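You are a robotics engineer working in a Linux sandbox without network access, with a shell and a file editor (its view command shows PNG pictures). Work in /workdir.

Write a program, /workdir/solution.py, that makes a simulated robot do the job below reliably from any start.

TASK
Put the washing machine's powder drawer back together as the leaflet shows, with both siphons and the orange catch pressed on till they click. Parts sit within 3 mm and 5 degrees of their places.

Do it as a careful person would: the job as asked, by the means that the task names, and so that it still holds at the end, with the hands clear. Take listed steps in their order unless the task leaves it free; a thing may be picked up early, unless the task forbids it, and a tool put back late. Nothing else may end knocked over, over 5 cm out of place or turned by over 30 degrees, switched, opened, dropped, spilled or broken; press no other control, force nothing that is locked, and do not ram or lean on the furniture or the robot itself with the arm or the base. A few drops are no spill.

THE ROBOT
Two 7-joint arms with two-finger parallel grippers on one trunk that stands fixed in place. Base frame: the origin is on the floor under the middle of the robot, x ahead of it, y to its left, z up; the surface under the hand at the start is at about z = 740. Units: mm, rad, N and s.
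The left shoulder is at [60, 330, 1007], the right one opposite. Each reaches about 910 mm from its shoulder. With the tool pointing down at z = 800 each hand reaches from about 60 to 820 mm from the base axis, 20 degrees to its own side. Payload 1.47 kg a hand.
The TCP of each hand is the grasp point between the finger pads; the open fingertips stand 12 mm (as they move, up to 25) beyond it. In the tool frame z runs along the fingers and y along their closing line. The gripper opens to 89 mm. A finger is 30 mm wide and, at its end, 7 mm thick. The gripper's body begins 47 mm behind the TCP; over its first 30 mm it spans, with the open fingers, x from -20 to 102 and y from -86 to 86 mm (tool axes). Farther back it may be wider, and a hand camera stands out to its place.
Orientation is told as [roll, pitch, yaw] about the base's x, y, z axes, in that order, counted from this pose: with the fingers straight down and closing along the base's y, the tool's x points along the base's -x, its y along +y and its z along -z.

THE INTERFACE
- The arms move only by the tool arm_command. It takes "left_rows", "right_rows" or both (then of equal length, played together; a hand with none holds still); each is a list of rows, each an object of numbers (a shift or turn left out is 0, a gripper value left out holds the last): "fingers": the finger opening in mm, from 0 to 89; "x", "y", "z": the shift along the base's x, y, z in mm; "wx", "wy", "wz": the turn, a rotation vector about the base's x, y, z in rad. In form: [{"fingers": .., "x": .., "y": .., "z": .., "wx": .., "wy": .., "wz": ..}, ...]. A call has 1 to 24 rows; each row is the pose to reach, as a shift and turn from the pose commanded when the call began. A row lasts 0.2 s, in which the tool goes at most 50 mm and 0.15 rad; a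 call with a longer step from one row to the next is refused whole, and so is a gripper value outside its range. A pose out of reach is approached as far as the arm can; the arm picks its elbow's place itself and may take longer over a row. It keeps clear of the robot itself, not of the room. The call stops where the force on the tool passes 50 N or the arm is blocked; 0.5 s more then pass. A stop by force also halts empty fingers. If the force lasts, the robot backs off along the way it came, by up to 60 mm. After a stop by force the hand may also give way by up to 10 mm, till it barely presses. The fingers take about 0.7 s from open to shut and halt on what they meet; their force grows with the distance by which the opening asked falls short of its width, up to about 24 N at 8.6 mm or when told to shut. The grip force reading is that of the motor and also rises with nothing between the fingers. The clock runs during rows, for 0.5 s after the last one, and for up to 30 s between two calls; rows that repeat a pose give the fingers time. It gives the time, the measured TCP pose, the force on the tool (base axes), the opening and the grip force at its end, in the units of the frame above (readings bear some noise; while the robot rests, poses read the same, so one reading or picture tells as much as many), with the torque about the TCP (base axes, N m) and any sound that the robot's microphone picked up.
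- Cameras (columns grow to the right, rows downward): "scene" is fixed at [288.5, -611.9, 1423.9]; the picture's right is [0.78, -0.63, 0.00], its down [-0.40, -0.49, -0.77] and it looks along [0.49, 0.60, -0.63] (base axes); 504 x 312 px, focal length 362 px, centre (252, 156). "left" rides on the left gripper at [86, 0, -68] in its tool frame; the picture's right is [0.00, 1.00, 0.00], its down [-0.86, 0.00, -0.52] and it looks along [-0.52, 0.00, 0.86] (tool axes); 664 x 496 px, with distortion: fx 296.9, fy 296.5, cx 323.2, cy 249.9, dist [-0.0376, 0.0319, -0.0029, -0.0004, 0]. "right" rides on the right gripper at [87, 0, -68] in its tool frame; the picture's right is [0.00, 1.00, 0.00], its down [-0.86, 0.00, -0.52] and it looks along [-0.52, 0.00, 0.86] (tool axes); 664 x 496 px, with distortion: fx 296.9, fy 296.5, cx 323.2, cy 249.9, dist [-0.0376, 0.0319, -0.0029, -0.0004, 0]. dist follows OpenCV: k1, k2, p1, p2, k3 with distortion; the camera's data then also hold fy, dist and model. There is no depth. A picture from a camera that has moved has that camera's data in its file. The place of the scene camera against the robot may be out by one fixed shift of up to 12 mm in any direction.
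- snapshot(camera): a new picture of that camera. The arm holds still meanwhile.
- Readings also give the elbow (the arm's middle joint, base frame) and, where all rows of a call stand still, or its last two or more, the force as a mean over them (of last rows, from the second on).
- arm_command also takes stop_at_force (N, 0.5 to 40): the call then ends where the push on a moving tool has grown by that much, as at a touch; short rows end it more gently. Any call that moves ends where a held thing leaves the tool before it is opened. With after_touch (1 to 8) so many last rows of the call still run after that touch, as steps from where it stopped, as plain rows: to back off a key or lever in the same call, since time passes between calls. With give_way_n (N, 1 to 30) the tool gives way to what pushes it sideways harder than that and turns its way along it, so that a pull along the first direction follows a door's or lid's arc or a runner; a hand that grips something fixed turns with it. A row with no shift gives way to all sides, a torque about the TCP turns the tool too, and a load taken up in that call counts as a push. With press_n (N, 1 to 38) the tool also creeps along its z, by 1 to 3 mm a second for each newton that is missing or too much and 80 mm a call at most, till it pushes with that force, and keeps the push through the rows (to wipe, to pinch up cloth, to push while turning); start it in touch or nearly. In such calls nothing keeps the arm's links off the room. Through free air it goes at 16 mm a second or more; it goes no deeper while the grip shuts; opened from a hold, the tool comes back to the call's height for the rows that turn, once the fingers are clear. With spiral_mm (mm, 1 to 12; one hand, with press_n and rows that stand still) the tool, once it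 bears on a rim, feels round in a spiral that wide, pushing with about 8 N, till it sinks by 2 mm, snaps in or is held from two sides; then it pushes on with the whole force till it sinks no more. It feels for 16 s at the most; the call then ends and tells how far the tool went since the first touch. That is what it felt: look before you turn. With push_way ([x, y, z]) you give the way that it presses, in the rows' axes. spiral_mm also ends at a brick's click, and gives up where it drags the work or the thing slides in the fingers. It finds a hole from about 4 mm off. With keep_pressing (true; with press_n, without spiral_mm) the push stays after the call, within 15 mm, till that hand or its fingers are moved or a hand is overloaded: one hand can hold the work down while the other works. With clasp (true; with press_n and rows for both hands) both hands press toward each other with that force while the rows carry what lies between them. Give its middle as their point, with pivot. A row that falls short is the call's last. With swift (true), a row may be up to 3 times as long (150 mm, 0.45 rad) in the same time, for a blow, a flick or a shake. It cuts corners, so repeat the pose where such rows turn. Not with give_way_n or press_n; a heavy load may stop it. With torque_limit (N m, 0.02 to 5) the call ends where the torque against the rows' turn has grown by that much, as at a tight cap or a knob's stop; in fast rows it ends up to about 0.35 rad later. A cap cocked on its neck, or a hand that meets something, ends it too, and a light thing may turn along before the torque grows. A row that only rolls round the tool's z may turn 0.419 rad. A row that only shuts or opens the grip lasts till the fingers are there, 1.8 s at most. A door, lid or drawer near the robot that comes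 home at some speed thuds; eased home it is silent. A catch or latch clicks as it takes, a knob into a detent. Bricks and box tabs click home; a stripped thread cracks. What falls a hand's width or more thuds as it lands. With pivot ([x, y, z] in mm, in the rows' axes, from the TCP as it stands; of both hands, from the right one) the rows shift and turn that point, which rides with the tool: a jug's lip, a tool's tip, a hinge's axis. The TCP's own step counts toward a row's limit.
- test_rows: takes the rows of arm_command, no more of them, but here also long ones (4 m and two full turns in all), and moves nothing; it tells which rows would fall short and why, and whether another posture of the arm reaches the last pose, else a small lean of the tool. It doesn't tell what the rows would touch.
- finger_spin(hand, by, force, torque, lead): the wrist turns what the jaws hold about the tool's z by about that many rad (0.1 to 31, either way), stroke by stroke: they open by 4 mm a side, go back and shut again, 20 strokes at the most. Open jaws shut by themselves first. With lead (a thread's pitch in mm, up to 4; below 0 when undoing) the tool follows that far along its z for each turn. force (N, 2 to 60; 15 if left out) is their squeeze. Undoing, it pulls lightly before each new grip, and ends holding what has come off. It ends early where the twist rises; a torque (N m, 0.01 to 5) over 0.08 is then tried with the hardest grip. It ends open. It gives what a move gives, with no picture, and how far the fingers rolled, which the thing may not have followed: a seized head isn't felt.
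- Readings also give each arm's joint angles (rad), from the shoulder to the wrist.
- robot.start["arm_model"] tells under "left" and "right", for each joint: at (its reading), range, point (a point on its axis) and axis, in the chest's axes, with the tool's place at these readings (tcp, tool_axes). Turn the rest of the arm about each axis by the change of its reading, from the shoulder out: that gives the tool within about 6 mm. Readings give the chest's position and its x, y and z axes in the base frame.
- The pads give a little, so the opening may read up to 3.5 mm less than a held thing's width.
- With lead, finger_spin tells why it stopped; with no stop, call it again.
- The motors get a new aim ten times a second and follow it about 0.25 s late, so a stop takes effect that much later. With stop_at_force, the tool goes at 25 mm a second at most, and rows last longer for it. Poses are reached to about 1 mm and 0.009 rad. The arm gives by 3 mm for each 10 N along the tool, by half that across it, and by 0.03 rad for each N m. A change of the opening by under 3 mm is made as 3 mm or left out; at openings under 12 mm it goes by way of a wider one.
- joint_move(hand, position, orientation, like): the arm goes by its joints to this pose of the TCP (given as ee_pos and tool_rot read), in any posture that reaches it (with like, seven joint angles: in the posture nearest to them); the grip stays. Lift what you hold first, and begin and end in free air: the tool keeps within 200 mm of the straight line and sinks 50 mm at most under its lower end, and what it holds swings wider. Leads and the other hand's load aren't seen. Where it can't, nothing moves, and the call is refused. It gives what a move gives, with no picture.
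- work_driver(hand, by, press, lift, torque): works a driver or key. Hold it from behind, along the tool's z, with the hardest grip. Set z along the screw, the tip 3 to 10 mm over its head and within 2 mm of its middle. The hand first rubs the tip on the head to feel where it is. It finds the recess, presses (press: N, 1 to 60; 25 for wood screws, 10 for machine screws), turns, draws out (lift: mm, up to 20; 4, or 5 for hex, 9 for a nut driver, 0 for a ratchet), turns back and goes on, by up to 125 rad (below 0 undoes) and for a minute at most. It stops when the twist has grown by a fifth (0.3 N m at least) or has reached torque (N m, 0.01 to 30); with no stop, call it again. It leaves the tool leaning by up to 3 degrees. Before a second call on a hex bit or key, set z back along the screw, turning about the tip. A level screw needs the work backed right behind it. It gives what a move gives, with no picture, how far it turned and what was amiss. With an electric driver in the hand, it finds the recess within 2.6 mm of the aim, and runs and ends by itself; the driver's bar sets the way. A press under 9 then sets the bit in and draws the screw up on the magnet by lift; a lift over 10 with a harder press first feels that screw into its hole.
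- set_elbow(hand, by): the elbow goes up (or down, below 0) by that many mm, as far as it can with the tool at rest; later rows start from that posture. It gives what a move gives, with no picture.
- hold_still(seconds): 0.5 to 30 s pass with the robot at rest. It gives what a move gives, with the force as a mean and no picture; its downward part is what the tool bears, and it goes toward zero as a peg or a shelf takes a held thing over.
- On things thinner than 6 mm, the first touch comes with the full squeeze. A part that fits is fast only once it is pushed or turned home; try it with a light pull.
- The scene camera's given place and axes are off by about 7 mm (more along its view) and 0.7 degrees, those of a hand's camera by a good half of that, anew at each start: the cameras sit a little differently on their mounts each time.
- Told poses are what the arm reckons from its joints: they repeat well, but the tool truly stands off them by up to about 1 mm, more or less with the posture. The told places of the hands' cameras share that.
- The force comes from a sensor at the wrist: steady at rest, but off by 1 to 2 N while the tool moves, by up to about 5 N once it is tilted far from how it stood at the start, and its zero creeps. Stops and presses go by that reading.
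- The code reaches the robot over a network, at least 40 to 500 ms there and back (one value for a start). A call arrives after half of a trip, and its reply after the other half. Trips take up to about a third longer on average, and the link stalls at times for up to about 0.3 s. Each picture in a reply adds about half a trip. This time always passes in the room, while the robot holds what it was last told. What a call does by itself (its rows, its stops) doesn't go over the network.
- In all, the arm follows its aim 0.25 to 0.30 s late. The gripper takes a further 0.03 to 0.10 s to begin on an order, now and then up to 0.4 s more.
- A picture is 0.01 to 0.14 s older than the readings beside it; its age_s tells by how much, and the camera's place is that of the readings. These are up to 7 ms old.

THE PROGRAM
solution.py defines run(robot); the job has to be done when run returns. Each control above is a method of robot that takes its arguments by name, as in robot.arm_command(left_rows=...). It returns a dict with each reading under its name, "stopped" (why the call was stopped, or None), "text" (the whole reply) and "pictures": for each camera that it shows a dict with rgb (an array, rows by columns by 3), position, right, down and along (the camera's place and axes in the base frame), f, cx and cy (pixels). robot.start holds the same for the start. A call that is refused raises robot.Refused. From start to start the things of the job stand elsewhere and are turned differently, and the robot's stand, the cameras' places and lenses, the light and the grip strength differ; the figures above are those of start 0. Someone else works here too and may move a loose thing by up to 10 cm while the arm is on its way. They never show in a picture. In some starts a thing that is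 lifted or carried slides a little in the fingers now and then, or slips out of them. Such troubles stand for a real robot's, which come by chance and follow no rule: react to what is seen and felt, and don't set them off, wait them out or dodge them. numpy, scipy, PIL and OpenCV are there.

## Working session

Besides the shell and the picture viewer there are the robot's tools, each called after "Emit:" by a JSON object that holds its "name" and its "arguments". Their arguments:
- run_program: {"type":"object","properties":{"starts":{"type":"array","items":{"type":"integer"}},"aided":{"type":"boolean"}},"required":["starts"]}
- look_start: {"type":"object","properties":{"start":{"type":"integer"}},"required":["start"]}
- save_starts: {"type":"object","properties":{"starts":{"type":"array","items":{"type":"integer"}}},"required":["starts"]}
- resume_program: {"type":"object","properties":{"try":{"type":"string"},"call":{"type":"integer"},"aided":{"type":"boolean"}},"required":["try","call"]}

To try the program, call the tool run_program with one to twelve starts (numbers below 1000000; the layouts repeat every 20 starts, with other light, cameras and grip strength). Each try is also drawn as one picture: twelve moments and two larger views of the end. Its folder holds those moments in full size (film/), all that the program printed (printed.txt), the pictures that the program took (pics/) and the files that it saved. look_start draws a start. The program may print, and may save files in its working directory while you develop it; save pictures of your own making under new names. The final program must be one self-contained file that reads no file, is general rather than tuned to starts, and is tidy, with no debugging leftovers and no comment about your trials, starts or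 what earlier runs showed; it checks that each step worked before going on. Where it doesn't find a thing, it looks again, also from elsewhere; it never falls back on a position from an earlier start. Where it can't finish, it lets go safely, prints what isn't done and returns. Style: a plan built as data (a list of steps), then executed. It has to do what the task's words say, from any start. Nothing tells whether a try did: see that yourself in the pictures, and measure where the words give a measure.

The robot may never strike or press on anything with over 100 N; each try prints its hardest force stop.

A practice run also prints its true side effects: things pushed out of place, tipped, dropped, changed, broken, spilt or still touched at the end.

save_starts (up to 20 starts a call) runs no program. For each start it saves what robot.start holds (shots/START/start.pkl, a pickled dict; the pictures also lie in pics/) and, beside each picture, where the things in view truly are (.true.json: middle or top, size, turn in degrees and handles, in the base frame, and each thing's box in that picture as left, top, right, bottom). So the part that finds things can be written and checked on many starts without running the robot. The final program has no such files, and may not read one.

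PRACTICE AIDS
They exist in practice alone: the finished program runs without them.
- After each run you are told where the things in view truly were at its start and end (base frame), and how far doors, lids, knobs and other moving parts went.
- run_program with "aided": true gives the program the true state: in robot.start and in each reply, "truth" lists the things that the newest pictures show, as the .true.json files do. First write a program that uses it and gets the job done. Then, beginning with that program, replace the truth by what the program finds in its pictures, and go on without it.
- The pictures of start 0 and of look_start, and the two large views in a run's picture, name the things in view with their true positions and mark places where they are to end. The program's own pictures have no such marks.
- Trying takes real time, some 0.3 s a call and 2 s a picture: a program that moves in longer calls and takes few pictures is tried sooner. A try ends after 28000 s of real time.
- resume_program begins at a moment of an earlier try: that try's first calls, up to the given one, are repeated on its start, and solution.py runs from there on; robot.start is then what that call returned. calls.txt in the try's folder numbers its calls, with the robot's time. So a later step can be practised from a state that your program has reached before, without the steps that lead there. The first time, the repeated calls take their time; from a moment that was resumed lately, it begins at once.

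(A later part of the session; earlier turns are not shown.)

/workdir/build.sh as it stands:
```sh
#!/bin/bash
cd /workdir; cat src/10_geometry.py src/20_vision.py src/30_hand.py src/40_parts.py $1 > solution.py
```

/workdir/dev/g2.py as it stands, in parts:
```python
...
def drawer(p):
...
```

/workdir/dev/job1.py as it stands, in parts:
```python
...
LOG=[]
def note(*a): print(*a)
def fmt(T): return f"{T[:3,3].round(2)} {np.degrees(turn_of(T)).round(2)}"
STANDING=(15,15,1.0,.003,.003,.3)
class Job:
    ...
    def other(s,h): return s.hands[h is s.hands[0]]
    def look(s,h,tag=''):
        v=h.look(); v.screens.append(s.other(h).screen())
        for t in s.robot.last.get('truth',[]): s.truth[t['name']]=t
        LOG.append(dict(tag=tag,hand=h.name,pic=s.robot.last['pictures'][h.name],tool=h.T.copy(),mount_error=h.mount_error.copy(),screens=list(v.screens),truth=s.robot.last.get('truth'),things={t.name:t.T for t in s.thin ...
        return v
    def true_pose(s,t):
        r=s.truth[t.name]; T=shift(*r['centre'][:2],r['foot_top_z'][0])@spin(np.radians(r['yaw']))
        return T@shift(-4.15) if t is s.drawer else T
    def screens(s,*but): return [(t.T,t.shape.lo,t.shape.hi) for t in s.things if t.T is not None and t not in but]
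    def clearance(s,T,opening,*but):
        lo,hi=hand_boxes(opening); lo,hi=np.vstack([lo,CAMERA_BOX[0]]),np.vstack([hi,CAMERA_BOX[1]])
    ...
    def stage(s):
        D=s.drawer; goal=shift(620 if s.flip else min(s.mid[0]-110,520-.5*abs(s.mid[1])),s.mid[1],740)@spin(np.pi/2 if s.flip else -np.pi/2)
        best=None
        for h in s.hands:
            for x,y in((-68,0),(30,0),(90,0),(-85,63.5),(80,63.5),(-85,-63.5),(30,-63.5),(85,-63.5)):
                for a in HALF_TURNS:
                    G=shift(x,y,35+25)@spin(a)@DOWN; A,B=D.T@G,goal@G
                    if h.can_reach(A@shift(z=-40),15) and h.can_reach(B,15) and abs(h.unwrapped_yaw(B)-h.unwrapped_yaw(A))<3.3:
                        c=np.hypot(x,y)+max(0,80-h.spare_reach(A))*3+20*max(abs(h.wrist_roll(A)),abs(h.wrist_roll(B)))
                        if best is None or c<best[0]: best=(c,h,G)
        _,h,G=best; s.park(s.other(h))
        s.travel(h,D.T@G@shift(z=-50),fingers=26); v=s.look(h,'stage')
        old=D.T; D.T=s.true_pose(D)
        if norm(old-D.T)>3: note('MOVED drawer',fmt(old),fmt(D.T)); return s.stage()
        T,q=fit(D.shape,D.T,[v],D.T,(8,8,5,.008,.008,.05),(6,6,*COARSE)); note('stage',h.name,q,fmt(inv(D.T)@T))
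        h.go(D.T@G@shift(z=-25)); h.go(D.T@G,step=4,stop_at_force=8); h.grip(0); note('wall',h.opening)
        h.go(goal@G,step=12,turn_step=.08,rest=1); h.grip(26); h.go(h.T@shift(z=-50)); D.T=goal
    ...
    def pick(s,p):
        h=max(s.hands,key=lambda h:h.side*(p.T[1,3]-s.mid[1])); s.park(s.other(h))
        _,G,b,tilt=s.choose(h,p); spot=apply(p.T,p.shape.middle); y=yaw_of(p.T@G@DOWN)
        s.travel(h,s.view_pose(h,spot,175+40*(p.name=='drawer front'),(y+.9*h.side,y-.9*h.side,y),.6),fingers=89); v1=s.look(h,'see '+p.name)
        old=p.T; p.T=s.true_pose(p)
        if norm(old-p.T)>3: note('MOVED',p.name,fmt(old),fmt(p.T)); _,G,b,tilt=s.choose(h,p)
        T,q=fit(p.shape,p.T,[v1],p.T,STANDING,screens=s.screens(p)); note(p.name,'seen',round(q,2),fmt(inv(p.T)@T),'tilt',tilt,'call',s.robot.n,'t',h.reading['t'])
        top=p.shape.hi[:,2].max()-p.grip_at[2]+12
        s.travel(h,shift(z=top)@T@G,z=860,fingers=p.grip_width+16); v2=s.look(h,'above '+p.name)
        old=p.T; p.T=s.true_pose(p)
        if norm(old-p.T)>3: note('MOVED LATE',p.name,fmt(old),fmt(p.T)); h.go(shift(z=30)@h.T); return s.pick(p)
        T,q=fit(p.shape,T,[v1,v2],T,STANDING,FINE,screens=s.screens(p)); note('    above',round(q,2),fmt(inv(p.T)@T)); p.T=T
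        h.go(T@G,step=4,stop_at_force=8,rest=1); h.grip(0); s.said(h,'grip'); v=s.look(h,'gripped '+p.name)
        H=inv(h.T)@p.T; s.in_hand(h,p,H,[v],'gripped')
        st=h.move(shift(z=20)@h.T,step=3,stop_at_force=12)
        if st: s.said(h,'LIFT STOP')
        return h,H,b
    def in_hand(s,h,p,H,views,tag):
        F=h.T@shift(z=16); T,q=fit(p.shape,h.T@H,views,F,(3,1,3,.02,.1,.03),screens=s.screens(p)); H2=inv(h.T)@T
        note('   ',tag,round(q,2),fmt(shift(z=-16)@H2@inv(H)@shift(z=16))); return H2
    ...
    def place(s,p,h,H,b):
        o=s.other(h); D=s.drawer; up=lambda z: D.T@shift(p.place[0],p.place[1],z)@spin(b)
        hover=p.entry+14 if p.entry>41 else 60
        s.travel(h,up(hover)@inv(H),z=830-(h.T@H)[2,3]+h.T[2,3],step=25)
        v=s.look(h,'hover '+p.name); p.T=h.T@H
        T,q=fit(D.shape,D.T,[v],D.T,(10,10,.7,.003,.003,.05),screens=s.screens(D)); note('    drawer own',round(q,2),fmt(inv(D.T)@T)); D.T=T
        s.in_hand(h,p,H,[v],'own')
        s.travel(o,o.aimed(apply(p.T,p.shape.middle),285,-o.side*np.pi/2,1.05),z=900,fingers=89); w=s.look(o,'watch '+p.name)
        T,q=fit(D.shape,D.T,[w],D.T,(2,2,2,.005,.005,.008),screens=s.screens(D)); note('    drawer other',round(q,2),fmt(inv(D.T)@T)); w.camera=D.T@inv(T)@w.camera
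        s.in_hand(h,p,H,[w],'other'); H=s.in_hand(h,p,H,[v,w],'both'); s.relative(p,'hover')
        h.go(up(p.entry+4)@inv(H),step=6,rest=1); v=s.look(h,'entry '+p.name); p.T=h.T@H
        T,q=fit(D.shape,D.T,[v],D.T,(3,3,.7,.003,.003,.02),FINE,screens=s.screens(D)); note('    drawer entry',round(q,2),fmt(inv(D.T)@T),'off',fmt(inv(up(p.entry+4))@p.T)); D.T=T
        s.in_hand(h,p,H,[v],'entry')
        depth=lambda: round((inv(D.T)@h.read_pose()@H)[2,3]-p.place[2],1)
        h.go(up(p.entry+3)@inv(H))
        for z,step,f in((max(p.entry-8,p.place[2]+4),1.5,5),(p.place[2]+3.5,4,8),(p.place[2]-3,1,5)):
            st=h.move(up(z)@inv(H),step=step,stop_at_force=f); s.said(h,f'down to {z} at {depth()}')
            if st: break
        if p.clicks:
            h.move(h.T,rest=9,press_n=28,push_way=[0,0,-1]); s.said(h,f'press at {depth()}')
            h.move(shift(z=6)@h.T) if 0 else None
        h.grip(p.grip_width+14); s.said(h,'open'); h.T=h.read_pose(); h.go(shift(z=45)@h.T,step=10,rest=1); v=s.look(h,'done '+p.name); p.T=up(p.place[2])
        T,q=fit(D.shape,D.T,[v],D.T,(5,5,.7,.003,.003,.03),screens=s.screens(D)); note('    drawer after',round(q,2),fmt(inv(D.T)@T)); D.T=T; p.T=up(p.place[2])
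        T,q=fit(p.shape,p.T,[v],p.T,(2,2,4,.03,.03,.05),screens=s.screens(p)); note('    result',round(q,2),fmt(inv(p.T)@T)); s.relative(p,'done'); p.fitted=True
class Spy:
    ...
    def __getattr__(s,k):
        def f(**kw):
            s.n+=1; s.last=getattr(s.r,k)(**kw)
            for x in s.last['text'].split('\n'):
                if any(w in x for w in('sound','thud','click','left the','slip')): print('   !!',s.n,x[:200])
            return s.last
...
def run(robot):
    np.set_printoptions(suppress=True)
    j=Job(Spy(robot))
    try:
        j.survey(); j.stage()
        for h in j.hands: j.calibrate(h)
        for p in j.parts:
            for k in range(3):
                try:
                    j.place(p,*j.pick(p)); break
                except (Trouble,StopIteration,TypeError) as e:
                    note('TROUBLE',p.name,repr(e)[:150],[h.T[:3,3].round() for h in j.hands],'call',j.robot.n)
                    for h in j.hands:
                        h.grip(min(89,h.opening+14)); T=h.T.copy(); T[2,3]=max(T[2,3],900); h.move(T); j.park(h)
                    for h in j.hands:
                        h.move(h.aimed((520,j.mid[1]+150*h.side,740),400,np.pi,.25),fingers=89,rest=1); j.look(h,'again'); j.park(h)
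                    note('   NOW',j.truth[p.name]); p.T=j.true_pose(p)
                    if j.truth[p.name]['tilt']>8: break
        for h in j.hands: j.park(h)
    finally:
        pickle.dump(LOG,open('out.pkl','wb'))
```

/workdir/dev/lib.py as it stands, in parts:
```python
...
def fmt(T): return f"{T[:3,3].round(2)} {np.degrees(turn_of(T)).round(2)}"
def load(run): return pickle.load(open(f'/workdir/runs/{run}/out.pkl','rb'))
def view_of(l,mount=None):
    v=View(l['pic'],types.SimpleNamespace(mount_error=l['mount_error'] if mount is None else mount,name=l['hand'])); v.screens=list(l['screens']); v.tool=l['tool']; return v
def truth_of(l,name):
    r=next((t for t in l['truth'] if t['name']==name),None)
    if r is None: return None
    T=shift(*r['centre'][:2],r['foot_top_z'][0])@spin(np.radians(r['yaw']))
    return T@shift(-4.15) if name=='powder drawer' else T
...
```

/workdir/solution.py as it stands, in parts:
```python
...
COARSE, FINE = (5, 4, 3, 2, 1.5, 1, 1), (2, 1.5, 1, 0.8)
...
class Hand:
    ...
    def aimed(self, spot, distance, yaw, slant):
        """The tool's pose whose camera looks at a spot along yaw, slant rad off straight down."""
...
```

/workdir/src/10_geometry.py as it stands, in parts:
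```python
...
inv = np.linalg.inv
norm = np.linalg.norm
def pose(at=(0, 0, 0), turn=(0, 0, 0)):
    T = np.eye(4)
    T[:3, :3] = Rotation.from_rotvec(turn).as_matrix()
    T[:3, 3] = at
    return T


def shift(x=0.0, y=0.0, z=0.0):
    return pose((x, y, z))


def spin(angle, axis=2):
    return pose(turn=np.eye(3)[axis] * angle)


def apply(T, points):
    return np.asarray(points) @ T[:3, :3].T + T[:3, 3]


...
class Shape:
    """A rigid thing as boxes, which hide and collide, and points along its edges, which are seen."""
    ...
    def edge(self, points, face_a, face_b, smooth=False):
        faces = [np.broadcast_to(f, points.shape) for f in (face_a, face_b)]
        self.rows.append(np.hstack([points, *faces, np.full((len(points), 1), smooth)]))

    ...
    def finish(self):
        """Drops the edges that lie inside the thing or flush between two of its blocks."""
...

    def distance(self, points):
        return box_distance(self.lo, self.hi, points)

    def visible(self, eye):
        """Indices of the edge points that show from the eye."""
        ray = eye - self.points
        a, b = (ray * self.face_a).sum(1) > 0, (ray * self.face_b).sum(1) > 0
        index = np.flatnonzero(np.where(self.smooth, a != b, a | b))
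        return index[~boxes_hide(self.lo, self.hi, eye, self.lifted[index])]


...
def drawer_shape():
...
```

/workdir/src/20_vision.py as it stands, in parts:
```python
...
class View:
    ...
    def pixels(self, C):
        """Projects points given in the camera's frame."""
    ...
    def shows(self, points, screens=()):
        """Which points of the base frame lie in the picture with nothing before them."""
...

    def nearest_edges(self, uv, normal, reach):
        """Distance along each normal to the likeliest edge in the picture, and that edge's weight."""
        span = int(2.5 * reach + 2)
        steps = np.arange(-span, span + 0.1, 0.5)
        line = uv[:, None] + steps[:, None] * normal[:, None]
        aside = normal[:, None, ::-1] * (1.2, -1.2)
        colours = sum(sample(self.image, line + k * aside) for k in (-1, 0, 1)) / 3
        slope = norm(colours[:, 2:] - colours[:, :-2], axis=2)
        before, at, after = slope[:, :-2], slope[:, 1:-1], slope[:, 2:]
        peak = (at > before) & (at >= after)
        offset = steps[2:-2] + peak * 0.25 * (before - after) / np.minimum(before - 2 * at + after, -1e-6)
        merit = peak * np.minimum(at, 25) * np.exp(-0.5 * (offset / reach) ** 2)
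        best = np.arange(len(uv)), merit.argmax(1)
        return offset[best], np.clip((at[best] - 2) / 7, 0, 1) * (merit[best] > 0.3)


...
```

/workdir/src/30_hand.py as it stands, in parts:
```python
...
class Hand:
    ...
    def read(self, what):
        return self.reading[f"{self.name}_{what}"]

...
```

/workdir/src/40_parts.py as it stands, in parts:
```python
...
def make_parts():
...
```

View /tmp/o.png

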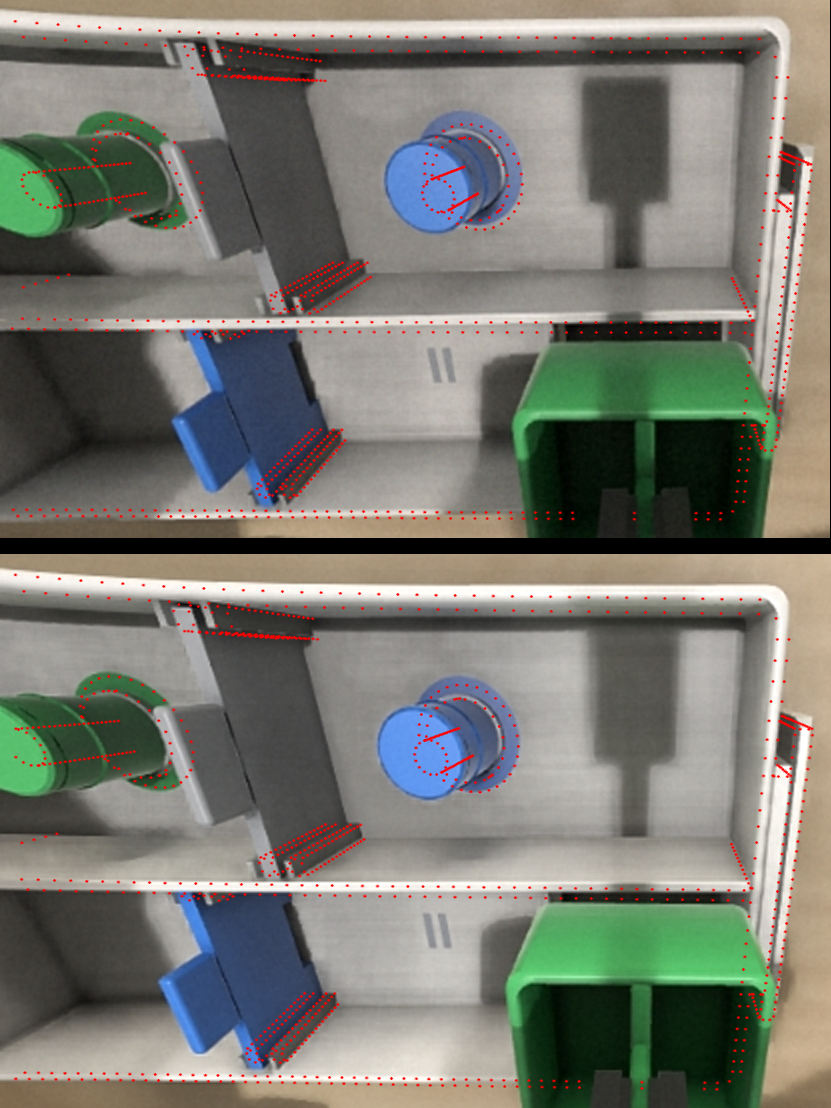

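```bash
cd /workdir; cp src/20_vision.py /tmp/20_vision_old.py; python3 - <<'E'
s=open('src/20_vision.py').read()
a=s.index("    def nearest_edges"); 
new='''    def slopes(self, uv, normal, span):
        """How sharply the colour changes at every half pixel along each normal, span pixels to either side."""
        line = uv[:, None] + np.arange(-span - 1, span + 1.1, 0.5)[:, None] * normal[:, None]
        aside = normal[:, None, ::-1] * (1.2, -1.2)
        colours = sum(sample(self.image, line + k * aside) for k in (-1, 0, 1)) / 3
        return norm(colours[:, 2:] - colours[:, :-2], axis=2)


def sample(image, uv):
    uv = uv.astype(np.float32)
    return cv2.remap(image, uv[..., 0], uv[..., 1], cv2.INTER_CUBIC, borderMode=cv2.BORDER_REPLICATE)


def outline(view, shape, T, screens):
    """For the shape's edge points that show: pixel, normal, pixels per mm along it, place in the camera's frame."""
    M = inv(view.camera) @ T
    index = shape.visible(inv(M)[:3, 3])
    index = index[view.shows(apply(T, shape.lifted[index]), screens)]
    C = apply(M, shape.points[index])
    uv = view.pixels(C)
    tangent = view.pixels(C + shape.along[index] @ M[:3, :3].T) - uv
    length = norm(tangent, axis=1)
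    keep = length * C[:, 2] > 0.25 * view.focal[0]
    C, uv, normal = C[keep], uv[keep], tangent[keep, ::-1] * (1, -1) / length[keep, None]
    gain = np.stack([((view.pixels(C + 0.1 * axis) - uv) * normal).sum(1) * 10 for axis in np.eye(3)], 1)
    return uv, normal, gain, C


def twist_rows(gain, points):
    return np.hstack([gain, np.cross(points, gain)])


class Edges:
    """The pictures' edges about a shape's outline, and how a small move along and about frame shifts it."""

    def __init__(self, shape, T, views, frame, span, screens):
        slopes, by_shape, by_camera = [np.zeros((0, 4 * span + 3))], [np.zeros((0, 6))], [np.zeros((0, 6))]
        for view in views:
            uv, normal, gain, C = outline(view, shape, T, screens)
            if len(uv):
                K = inv(frame) @ view.camera
                slopes.append(view.slopes(uv, normal, span))
                by_shape.append(twist_rows(gain @ K[:3, :3].T, apply(K, C)))
                by_camera.append(-twist_rows(gain, C))
        slope, self.by_shape, self.by_camera = np.vstack(slopes), np.vstack(by_shape), np.vstack(by_camera)
        before, at, after = slope[:, :-2], slope[:, 1:-1], slope[:, 2:]
        self.span, self.count, self.sharpness = span, len(slope), at * ((at > before) & (at >= after))
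        between = (self.sharpness > 0) * 0.25 * (before - after) / np.minimum(before - 2 * at + after, -1e-6)
        self.offsets = np.arange(-span, span + 0.1, 0.5) + between
        self.weights = np.clip((self.sharpness - 2) / 7, 0, 1)

    def search(self, slack):
        """The move within slack that lays most of the outline on edges, by a swarm that draws together."""
        rng = np.random.default_rng(0)
        rows = rng.permutation(self.count)[:400]
        J, marks = (self.by_shape[rows] * slack).astype(np.float32), np.sqrt(self.weights[rows]).astype(np.float32)
        swarm, stiff = rng.normal(size=(6000, 6)) * rng.uniform(0.2, 1.3, (6000, 1)), J.T @ J / len(J)
        for blur in (2.5, 2, 1.5, 1.2, 1, 0.8, 0.7):
            bell = np.exp(-0.5 * (np.arange(-12, 13) / 2 / blur) ** 2)
            wide = np.pad(marks, ((0, 0), (13, 13)))
            merit = np.max([b * wide[:, k:k + marks.shape[1] + 2] for k, b in enumerate(bell)], 0)
            cells = np.clip(2 * (swarm.astype(np.float32) @ J.T + self.span) + 1.5, 0, merit.shape[1] - 1).astype(int)
            score = merit[np.arange(len(J)), cells].mean(1) - 0.006 * (swarm ** 2).sum(1)
            best = swarm[np.argsort(-score)[:60]]
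            stir = rng.multivariate_normal(np.zeros(6), inv(stiff * 2 / blur ** 2 + 4 * np.eye(6)), 1500)
            swarm = np.vstack([best, np.repeat(best, 25, axis=0) + stir])
        return best[0] * slack

    def solve(self, J, reach, slack, strain):
        """A least-squares step onto the nearest edges, against the springs of slack, and its score."""
        merit = np.minimum(self.sharpness, 25) * np.exp(-0.5 * (self.offsets / reach) ** 2)
        nearest = np.arange(self.count), merit.argmax(1)
        offset, weight = self.offsets[nearest], self.weights[nearest] * (merit[nearest] > 0.3)
        step = robust_step(J, offset, weight, reach, slack, strain)
        return step, float(np.mean(np.sqrt(weight) * np.exp(-0.5 * ((offset - J @ step) / 0.6) ** 2)))


def robust_step(J, offset, weight, reach, slack, strain):
    springs, step = np.diag(np.asarray(slack, float) ** -2), np.zeros(J.shape[1])
    for _ in range(3):
        w = weight / (1 + ((offset - J @ step) / (0.45 * reach)) ** 2)
        step = np.linalg.solve(J.T @ (J * w[:, None]) + springs, J.T @ (w * offset) - springs @ strain)
    return step


def moved(T, frame, step):
    return frame @ pose(step[:3], step[3:]) @ inv(frame) @ T


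def fit(shape, T, views, slack, screens=(), frame=None, search=True):
    """Moves a shape onto the pictures' edges, along and about the axes of frame as far as slack allows.

    Returns its pose and the share of its edge points that then lie on an edge."""
    frame, strain, score = T if frame is None else frame, np.zeros(6), 0.0
    for reach in (None, 1.5, 1.2, 1, 0.8)[0 if search else 1:]:
        edges = Edges(shape, T, views, frame, 6 if reach else 45, screens)
        if edges.count < 20:
            return T, 0.0
        step, score = edges.solve(edges.by_shape, reach, slack, strain) if reach else (edges.search(slack), 0.0)
        T, strain = moved(T, frame, step), strain + step
    return T, score


def calibrate(hand, shape, T, views, screens=()):
    """Finds how the hand's camera truly sits on its mount, from several views of one standing shape."""
    slack, strain = (4, 4, 4, 0.01, 0.01, 0.01, 20, 20, 0.5, 0.001, 0.001, 0.2), np.zeros(12)
    marks = apply(shift(*shape.middle), np.vstack([np.eye(3), -np.eye(3)]) * (100, 60, 25)).repeat(3, axis=0)
    gain = np.tile(np.diag([10.0, 10, 5]), (6, 1))
    seen = [(view, *fit(shape, T, [view], (6, 6, 6, 0.01, 0.01, 0.03), screens)) for view in views]
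    seen = [(view, apply(inv(view.camera) @ S, marks)) for view, S, score in seen if score > 0.45]
    if len(seen) < 3:
        return T, 0.0
    for reach in (None, None, None, 1.5, 1.2, 1, 0.8):
        if reach:
            edges = Edges(shape, T, views, T, 6, screens)
            step, score = edges.solve(np.hstack([edges.by_camera, edges.by_shape]), reach, slack, strain)
        else:
            placed = [inv(view.camera) @ T for view, _ in seen]
            J = np.vstack([np.hstack([-twist_rows(gain, apply(M, marks)), twist_rows(gain @ M[:3, :3], marks)]) for M in placed])
            offset = np.concatenate([(gain * (C - apply(M, marks))).sum(1) for (_, C), M in zip(seen, placed)])
            step = robust_step(J, offset, np.ones(len(J)), 25, slack, strain)
        T, strain = moved(T, T, step[6:]), strain + step
        hand.mount_error = hand.mount_error @ pose(step[:3], step[3:6])
        for view in views:
            view.camera = view.told @ hand.mount_error
    return T, score


'''
open('src/20_vision.py','w').write(s[:a]+new)
E
cat > /tmp/a.py <<'E'
exec(open('/workdir/dev/lib.py').read())
import time
D=drawer_shape(); parts={p.name:p for p in make_parts()}
rng=np.random.default_rng(1)
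for run in('010_start2','010_start3','010_start4'):
    L=load(run); M={}
    for hn in('left','right'):
        ls=[l for l in L if l['tag']=='calib' and l['hand']==hn]
        for k in range(2):
            hand=types.SimpleNamespace(mount_error=np.eye(4)); vs=[view_of(l,np.eye(4)) for l in ls]
            T0=truth_of(ls[-1],'powder drawer'); t=time.time()
            T,q=calibrate(hand,D,T0@shift(*rng.normal(size=2)*3*k)@spin(rng.normal()*.02*k),vs); print(run,hn,len(vs),round(q,2),fmt(hand.mount_error),fmt(inv(T0)@T),round(time.time()-t,1)); M[hn]=hand.mount_error
    out=[]
    for l in L:
        if l['tag'].split()[0] in('hover','entry','done','watch'):
            v=view_of(l,M[l['hand']]); T0=truth_of(l,'powder drawer')
            sc=[(T,parts[n].shape.lo,parts[n].shape.hi) for n,T in l['things'].items() if n in parts]
            R=[fit(D,T0@shift(*rng.normal(size=2)*4)@spin(rng.normal()*.02),[v],(6,6,1,.004,.004,.03),sc) for k in range(3)]
            spread=max(norm((a[0]-R[0][0])[:3,3]) for a in R)
            e=inv(T0)@R[0][0]
            out.append(f"{l['tag'][:12]:12s} {min(r[1] for r in R):.2f} sp{spread:.1f} {e[:3,3].round(1)}")
    for k in range(0,len(out),4): print(' | '.join(out[k:k+4]))
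E
time python3 /tmp/a.py
```

```text
010_start2 left 5 0.75 [ 3.86  3.34 -8.97] [ 0.06  0.28 -0.33] [-1.05  0.56  0.47] [-0.02  0.04  0.02] 1.3
010_start2 left 5 0.75 [ 3.86  3.33 -8.97] [ 0.06  0.28 -0.33] [-1.05  0.56  0.46] [-0.02  0.04  0.02] 1.0
010_start2 right 5 0.76 [ 0.08  8.54 -5.11] [-0.1   0.25  0.15] [-0.14  0.33 -0.83] [-0.02  0.07  0.03] 1.1
010_start2 right 5 0.76 [ 0.07  8.54 -5.11] [-0.1   0.25  0.15] [-0.14  0.33 -0.83] [-0.02  0.07  0.03] 1.1
hover lane d 0.73 sp0.0 [-0.9  0.7  0.5] | watch lane d 0.74 sp0.0 [ 0.5  0.6 -0.5] | entry lane d 0.76 sp0.0 [-0.9  0.8  0.6] | done lane di 0.75 sp0.0 [-1.   1.2  0.5]
hover liquid 0.70 sp0.0 [-1.1  1.1  0.4] | watch liquid 0.72 sp0.2 [ 0.3  0.9 -0.3] | entry liquid 0.73 sp0.0 [-1.1  1.2  0.4] | done liquid  0.73 sp0.0 [-1.   0.3  0.7]
hover soften 0.69 sp0.0 [-1.2  0.6  0.7] | watch soften 0.72 sp0.0 [ 0.2  0.4 -0.3] | entry soften 0.67 sp0.0 [-0.9  0.7  0.7] | done softene 0.65 sp0.0 [-0.6  0.4  0.8]
hover bleach 0.73 sp0.0 [-0.3  0.9  0.6] | watch bleach 0.71 sp0.0 [ 1.   0.8 -0.5] | entry bleach 0.71 sp0.0 [-0.3  0.8  0.4] | done bleach  0.64 sp0.0 [-0.9  1.3  0.4]
hover dosing 0.65 sp0.0 [-0.   0.8 -0.6] | watch dosing 0.74 sp0.0 [-1.2  1.5  0.1] | entry dosing 0.64 sp0.1 [-0.   1.1 -0.4] | done dosing  0.53 sp8.1 [ 7.8  0.2 -0.3]
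hover soften 0.49 sp0.5 [ 1.   0.8 -0. ] | watch soften 0.52 sp8.0 [7.  0.7 0.6] | entry soften 0.68 sp0.1 [ 0.3  0.8 -0.5] | done softene 0.71 sp0.0 [ 0.3  0.2 -0.5]
hover releas 0.66 sp0.0 [-0.8  0.3  0.4] | watch releas 0.74 sp0.1 [ 0.   0.3 -0.3] | entry releas 0.68 sp0.0 [-0.8  0.5  0.6] | done release 0.66 sp0.0 [-0.9  1.1  0.4]
hover drawer 0.59 sp0.1 [ 0.   0.7 -0.6] | watch drawer 0.52 sp19.1 [17.6  1.3  0.4] | entry drawer 0.63 sp5.6 [ 0.3  0.9 -0.6] | done drawer  0.68 sp8.4 [ 9.3  0.6 -0.4]
010_start3 left 5 0.74 [0.77 0.97 3.57] [-0.24 -0.06  0.22] [-1.06  0.58 -0.58] [-0.01  0.14 -0.07] 1.1
010_start3 left 5 0.74 [0.77 0.97 3.57] [-0.24 -0.06  0.22] [-1.06  0.58 -0.58] [-0.01  0.14 -0.07] 1.2
010_start3 right 5 0.74 [1.29 1.93 0.79] [-0.02  0.08 -0.45] [-0.18  0.3  -1.37] [ 0.01  0.1  -0.04] 1.2
010_start3 right 5 0.75 [1.29 1.93 0.79] [-0.02  0.08 -0.45] [-0.18  0.3  -1.37] [ 0.01  0.1  -0.04] 1.1
hover lane d 0.61 sp0.0 [-1.1  0.6 -0.4] | watch lane d 0.74 sp0.0 [-0.3  0.3 -0.9] | entry lane d 0.74 sp0.0 [-0.9  0.5 -0.5] | done lane di 0.77 sp0.0 [-1.2  0.3 -0.4]
hover liquid 0.70 sp0.0 [-0.6  0.5 -0.6] | watch liquid 0.73 sp0.0 [-0.3  0.  -1. ] | entry liquid 0.57 sp2.9 [-0.8  0.5 -0.4] | done liquid  0.74 sp0.0 [-0.5  0.1 -0.5]
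hover soften 0.65 sp1.0 [-0.7  0.1 -0.3] | watch soften 0.70 sp0.0 [-0.2  0.2 -0.4] | entry soften 0.63 sp0.0 [-0.8  0.1 -0.2] | done softene 0.63 sp1.4 [-0.6  0.1 -0.2]
hover bleach 0.75 sp0.0 [-0.8  0.3 -0.6] | watch bleach 0.73 sp0.0 [-0.2  0.2 -1.3] | entry bleach 0.68 sp0.1 [-0.7  0.1 -0.4] | done bleach  0.58 sp0.6 [-1.1  0.3 -0.6]
hover dosing 0.62 sp0.0 [-0.3  0.2 -1.3] | watch dosing 0.74 sp0.0 [-0.8  0.7 -0.8] | entry dosing 0.65 sp0.0 [-0.5  0.4 -1.2] | done dosing  0.64 sp0.0 [-0.7  0.2 -1.3]
hover soften 0.43 sp2.1 [1.3 1.6 0.1] | watch soften 0.65 sp0.0 [-1.   0.8 -0.6] | entry soften 0.63 sp5.7 [ 0.2  0.5 -0.8] | done softene 0.72 sp0.0 [-0.4  0.2 -1.3]
hover releas 0.64 sp0.0 [-0.9  0.1 -0.5] | watch releas 0.77 sp0.0 [-0.4 -0.3 -0.8] | entry releas 0.63 sp0.1 [-1.  -0.1 -0.4] | done release 0.66 sp0.0 [-1.1 -0.1 -0.7]
hover drawer 0.48 sp0.1 [-1.8  1.1  0.7] | watch drawer 0.51 sp0.3 [-0.   0.6 -0.1] | entry drawer 0.43 sp4.8 [ 5.3 -0.1 -0.6] | done drawer  0.55 sp7.0 [-0.4 -0.2 -0.6]
010_start4 left 5 0.71 [ 1.46  0.56 -6.91] [ 0.02  0.08 -0.39] [ 0.24 -0.6  -0.52] [-0.02  0.06 -0.32] 1.0
010_start4 left 5 0.71 [ 1.46  0.56 -6.9 ] [ 0.02  0.08 -0.39] [ 0.24 -0.6  -0.53] [-0.02  0.06 -0.32] 1.0
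010_start4 right 5 0.73 [3.84 0.24 1.75] [-0.1   0.3   0.18] [-0.35  0.69 -0.5 ] [-0.    0.11 -0.3 ] 0.9
010_start4 right 5 0.73 [3.84 0.24 1.75] [-0.1   0.3   0.18] [-0.35  0.69 -0.5 ] [-0.    0.11 -0.3 ] 0.9
hover lane d 0.68 sp0.0 [ 0.3 -0.6 -0.5] | watch lane d 0.73 sp0.0 [ 0.   1.1 -0.4] | entry lane d 0.71 sp0.0 [ 0.  -0.7 -0.7] | done lane di 0.75 sp0.0 [-0.  -0.4 -0.6]
hover liquid 0.67 sp0.0 [ 0.4 -0.6 -0.8] | watch liquid 0.73 sp0.0 [-0.3  1.2  0.1] | entry liquid 0.70 sp0.0 [ 0.3 -0.4 -0.6] | done liquid  0.71 sp0.0 [ 0.1 -0.3 -0.6]
hover soften 0.66 sp0.0 [ 0.2 -0.1 -0.4] | watch soften 0.77 sp0.0 [0.1 1.4 0. ] | entry soften 0.57 sp1.2 [0.7 0.5 0.2] | done softene 0.59 sp0.0 [ 0.3 -0.4 -0.6]
hover bleach 0.69 sp0.0 [ 0.6 -0.2 -0.5] | watch bleach 0.77 sp0.0 [ 0.2  0.9 -0.1] | entry bleach 0.64 sp0.0 [ 0.8 -0.3 -0.4] | done bleach  0.64 sp0.0 [ 0.6 -0.8 -0.4]
hover soften 0.53 sp0.0 [-0.   0.8 -0.4] | watch soften 0.71 sp0.0 [ 0.8 -0.6 -0.7] | entry soften 0.71 sp12.3 [ 0.1  0.8 -0.3] | done softene 0.74 sp0.0 [ 0.1  1.5 -0.2]
hover releas 0.65 sp0.0 [ 0.7 -0.3 -0.5] | watch releas 0.79 sp0.0 [ 0.1  1.1 -0. ] | entry releas 0.65 sp0.0 [ 0.6 -0.4 -0.7] | done release 0.72 sp0.0 [ 0.5 -0.5 -0.5]
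hover drawer 0.56 sp4.6 [-3.7  1.2 -0.3] | watch drawer 0.67 sp0.6 [ 0.9 -0.3 -0.5] | entry drawer 0.70 sp9.7 [ 0.1  0.9 -0.5] | done drawer  0.69 sp7.3 [0.6 2.  0.4]
real	0m58.173s
user	1m30.996s
sys	0m1.922s
```

```bash
cd /workdir; python3 - <<'E'
s=open('src/10_geometry.py').read()
s=s.replace("""    def distance(self, points):
        return box""","""    def plus(self, other, at):
        \"\"\"This shape with another one fixed to it.\"\"\"
        both = Shape(self.step)
        both.rows = self.rows + [rows + (*at, 0, 0, 0, 0, 0, 0, 0) for rows in other.rows]
        both.boxes = self.boxes + [np.add(box, np.repeat(at, 2)) for box in other.boxes]
        return both.finish()

    def distance(self, points):
        return box""")
open('src/10_geometry.py','w').write(s)
s=open('dev/job1.py').read()
s=s.replace("def note(*a): print(*a)","LF=open('log.txt','w')\ndef note(*a): print(*a,file=LF,flush=True)")
s=s.replace("print('   !!'","note('   !!'")
s=s.replace("if t.T is not None and t not in but]\n    def clear","if t.T is not None and t not in but and not getattr(t,'fitted',0)]\n    def clear")
s=s.replace("fit(D.shape,D.T,[v],D.T,(8,8,5,.008,.008,.05),(6,6,*COARSE))","fit(D.shape,D.T,[v],(8,8,5,.008,.008,.05))")
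s=s.replace("fit(p.shape,p.T,[v1],p.T,STANDING,","fit(p.shape,p.T,[v1],STANDING,").replace("STANDING=(15,15,1.0,.003,.003,.3)","STANDING=(3,3,1.0,.003,.003,.05)")
s=s.replace("fit(p.shape,T,[v1,v2],T,STANDING,FINE,","fit(p.shape,T,[v1,v2],STANDING,search=False,")
s=s.replace("fit(p.shape,h.T@H,views,F,(3,1,3,.02,.1,.03),screens=s.screens(p))","fit(p.shape,h.T@H,views,(2,.7,2,.02,.07,.02),frame=F,screens=s.screens(p)+s.screens(*s.parts)[:0])")
s=s.replace("fit(D.shape,D.T,[v],D.T,(10,10,.7,.003,.003,.05),","fit(D.shape,D.T,[v],(2,2,.7,.003,.003,.01),")
s=s.replace("fit(D.shape,D.T,[w],D.T,(2,2,2,.005,.005,.008),","fit(D.shape,D.T,[w],(1.5,1.5,1,.005,.005,.008),")
s=s.replace("fit(D.shape,D.T,[v],D.T,(3,3,.7,.003,.003,.02),FINE,","fit(D.shape,D.T,[v],(1,1,.7,.003,.003,.01),search=False,")
s=s.replace("fit(D.shape,D.T,[v],D.T,(5,5,.7,.003,.003,.03),","fit(D.shape,D.T,[v],(2,2,.7,.003,.003,.02),")
s=s.replace("fit(p.shape,p.T,[v],p.T,(2,2,4,.03,.03,.05),","fit(p.shape,p.T,[v],(1,1,3,.02,.02,.03),")
s=s.replace("p.fitted=True","p.fitted=True; D.shape=D.shape.plus(p.shape,p.place)")
s=s.replace("""v=s.look(h,'hover '+p.name); p.T=h.T@H
""","""v=s.look(h,'hover '+p.name); p.T=h.T@H
        if norm((s.true_pose(D)-D.T)[:3,3])>6: note('MOVED drawer in carry',p.name,fmt(D.T),fmt(s.true_pose(D))); D.T=s.true_pose(D); return s.place(p,h,H,b)
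""")
s=s.replace("z=830-(h.T@H)[2,3]+h.T[2,3],step=25","z=816-(h.T@H)[2,3]+h.T[2,3],step=16")
s=s.replace("o.aimed(apply(p.T,p.shape.middle),285,-o.side*np.pi/2,1.05)","o.aimed(apply(p.T,p.shape.middle),285,-o.side*(np.pi/2-.35),1.05)")
s=s.replace("""                    note('TROUBLE',""","""                    note('TROUBLE',p.name,j.robot.last.get('t'),""").replace("j.robot.last.get('t'),p.name,","j.robot.last.get('t'),")
s=s.replace("note('   NOW',j.truth[p.name])","note('   NOW',j.truth[p.name],'in drawer frame',apply(inv(j.drawer.T),j.truth[p.name]['centre']).round())")
s=s.replace("    finally:\n","    except Exception as e:\n        import traceback; note(traceback.format_exc()); print('CRASH',repr(e)[:100])\n    finally:\n")
open('dev/job1.py','w').write(s)
E
./build.sh dev/job1.py; python3 -c "import ast;ast.parse(open('/workdir/solution.py').read())"
```

```text
(no output)
```

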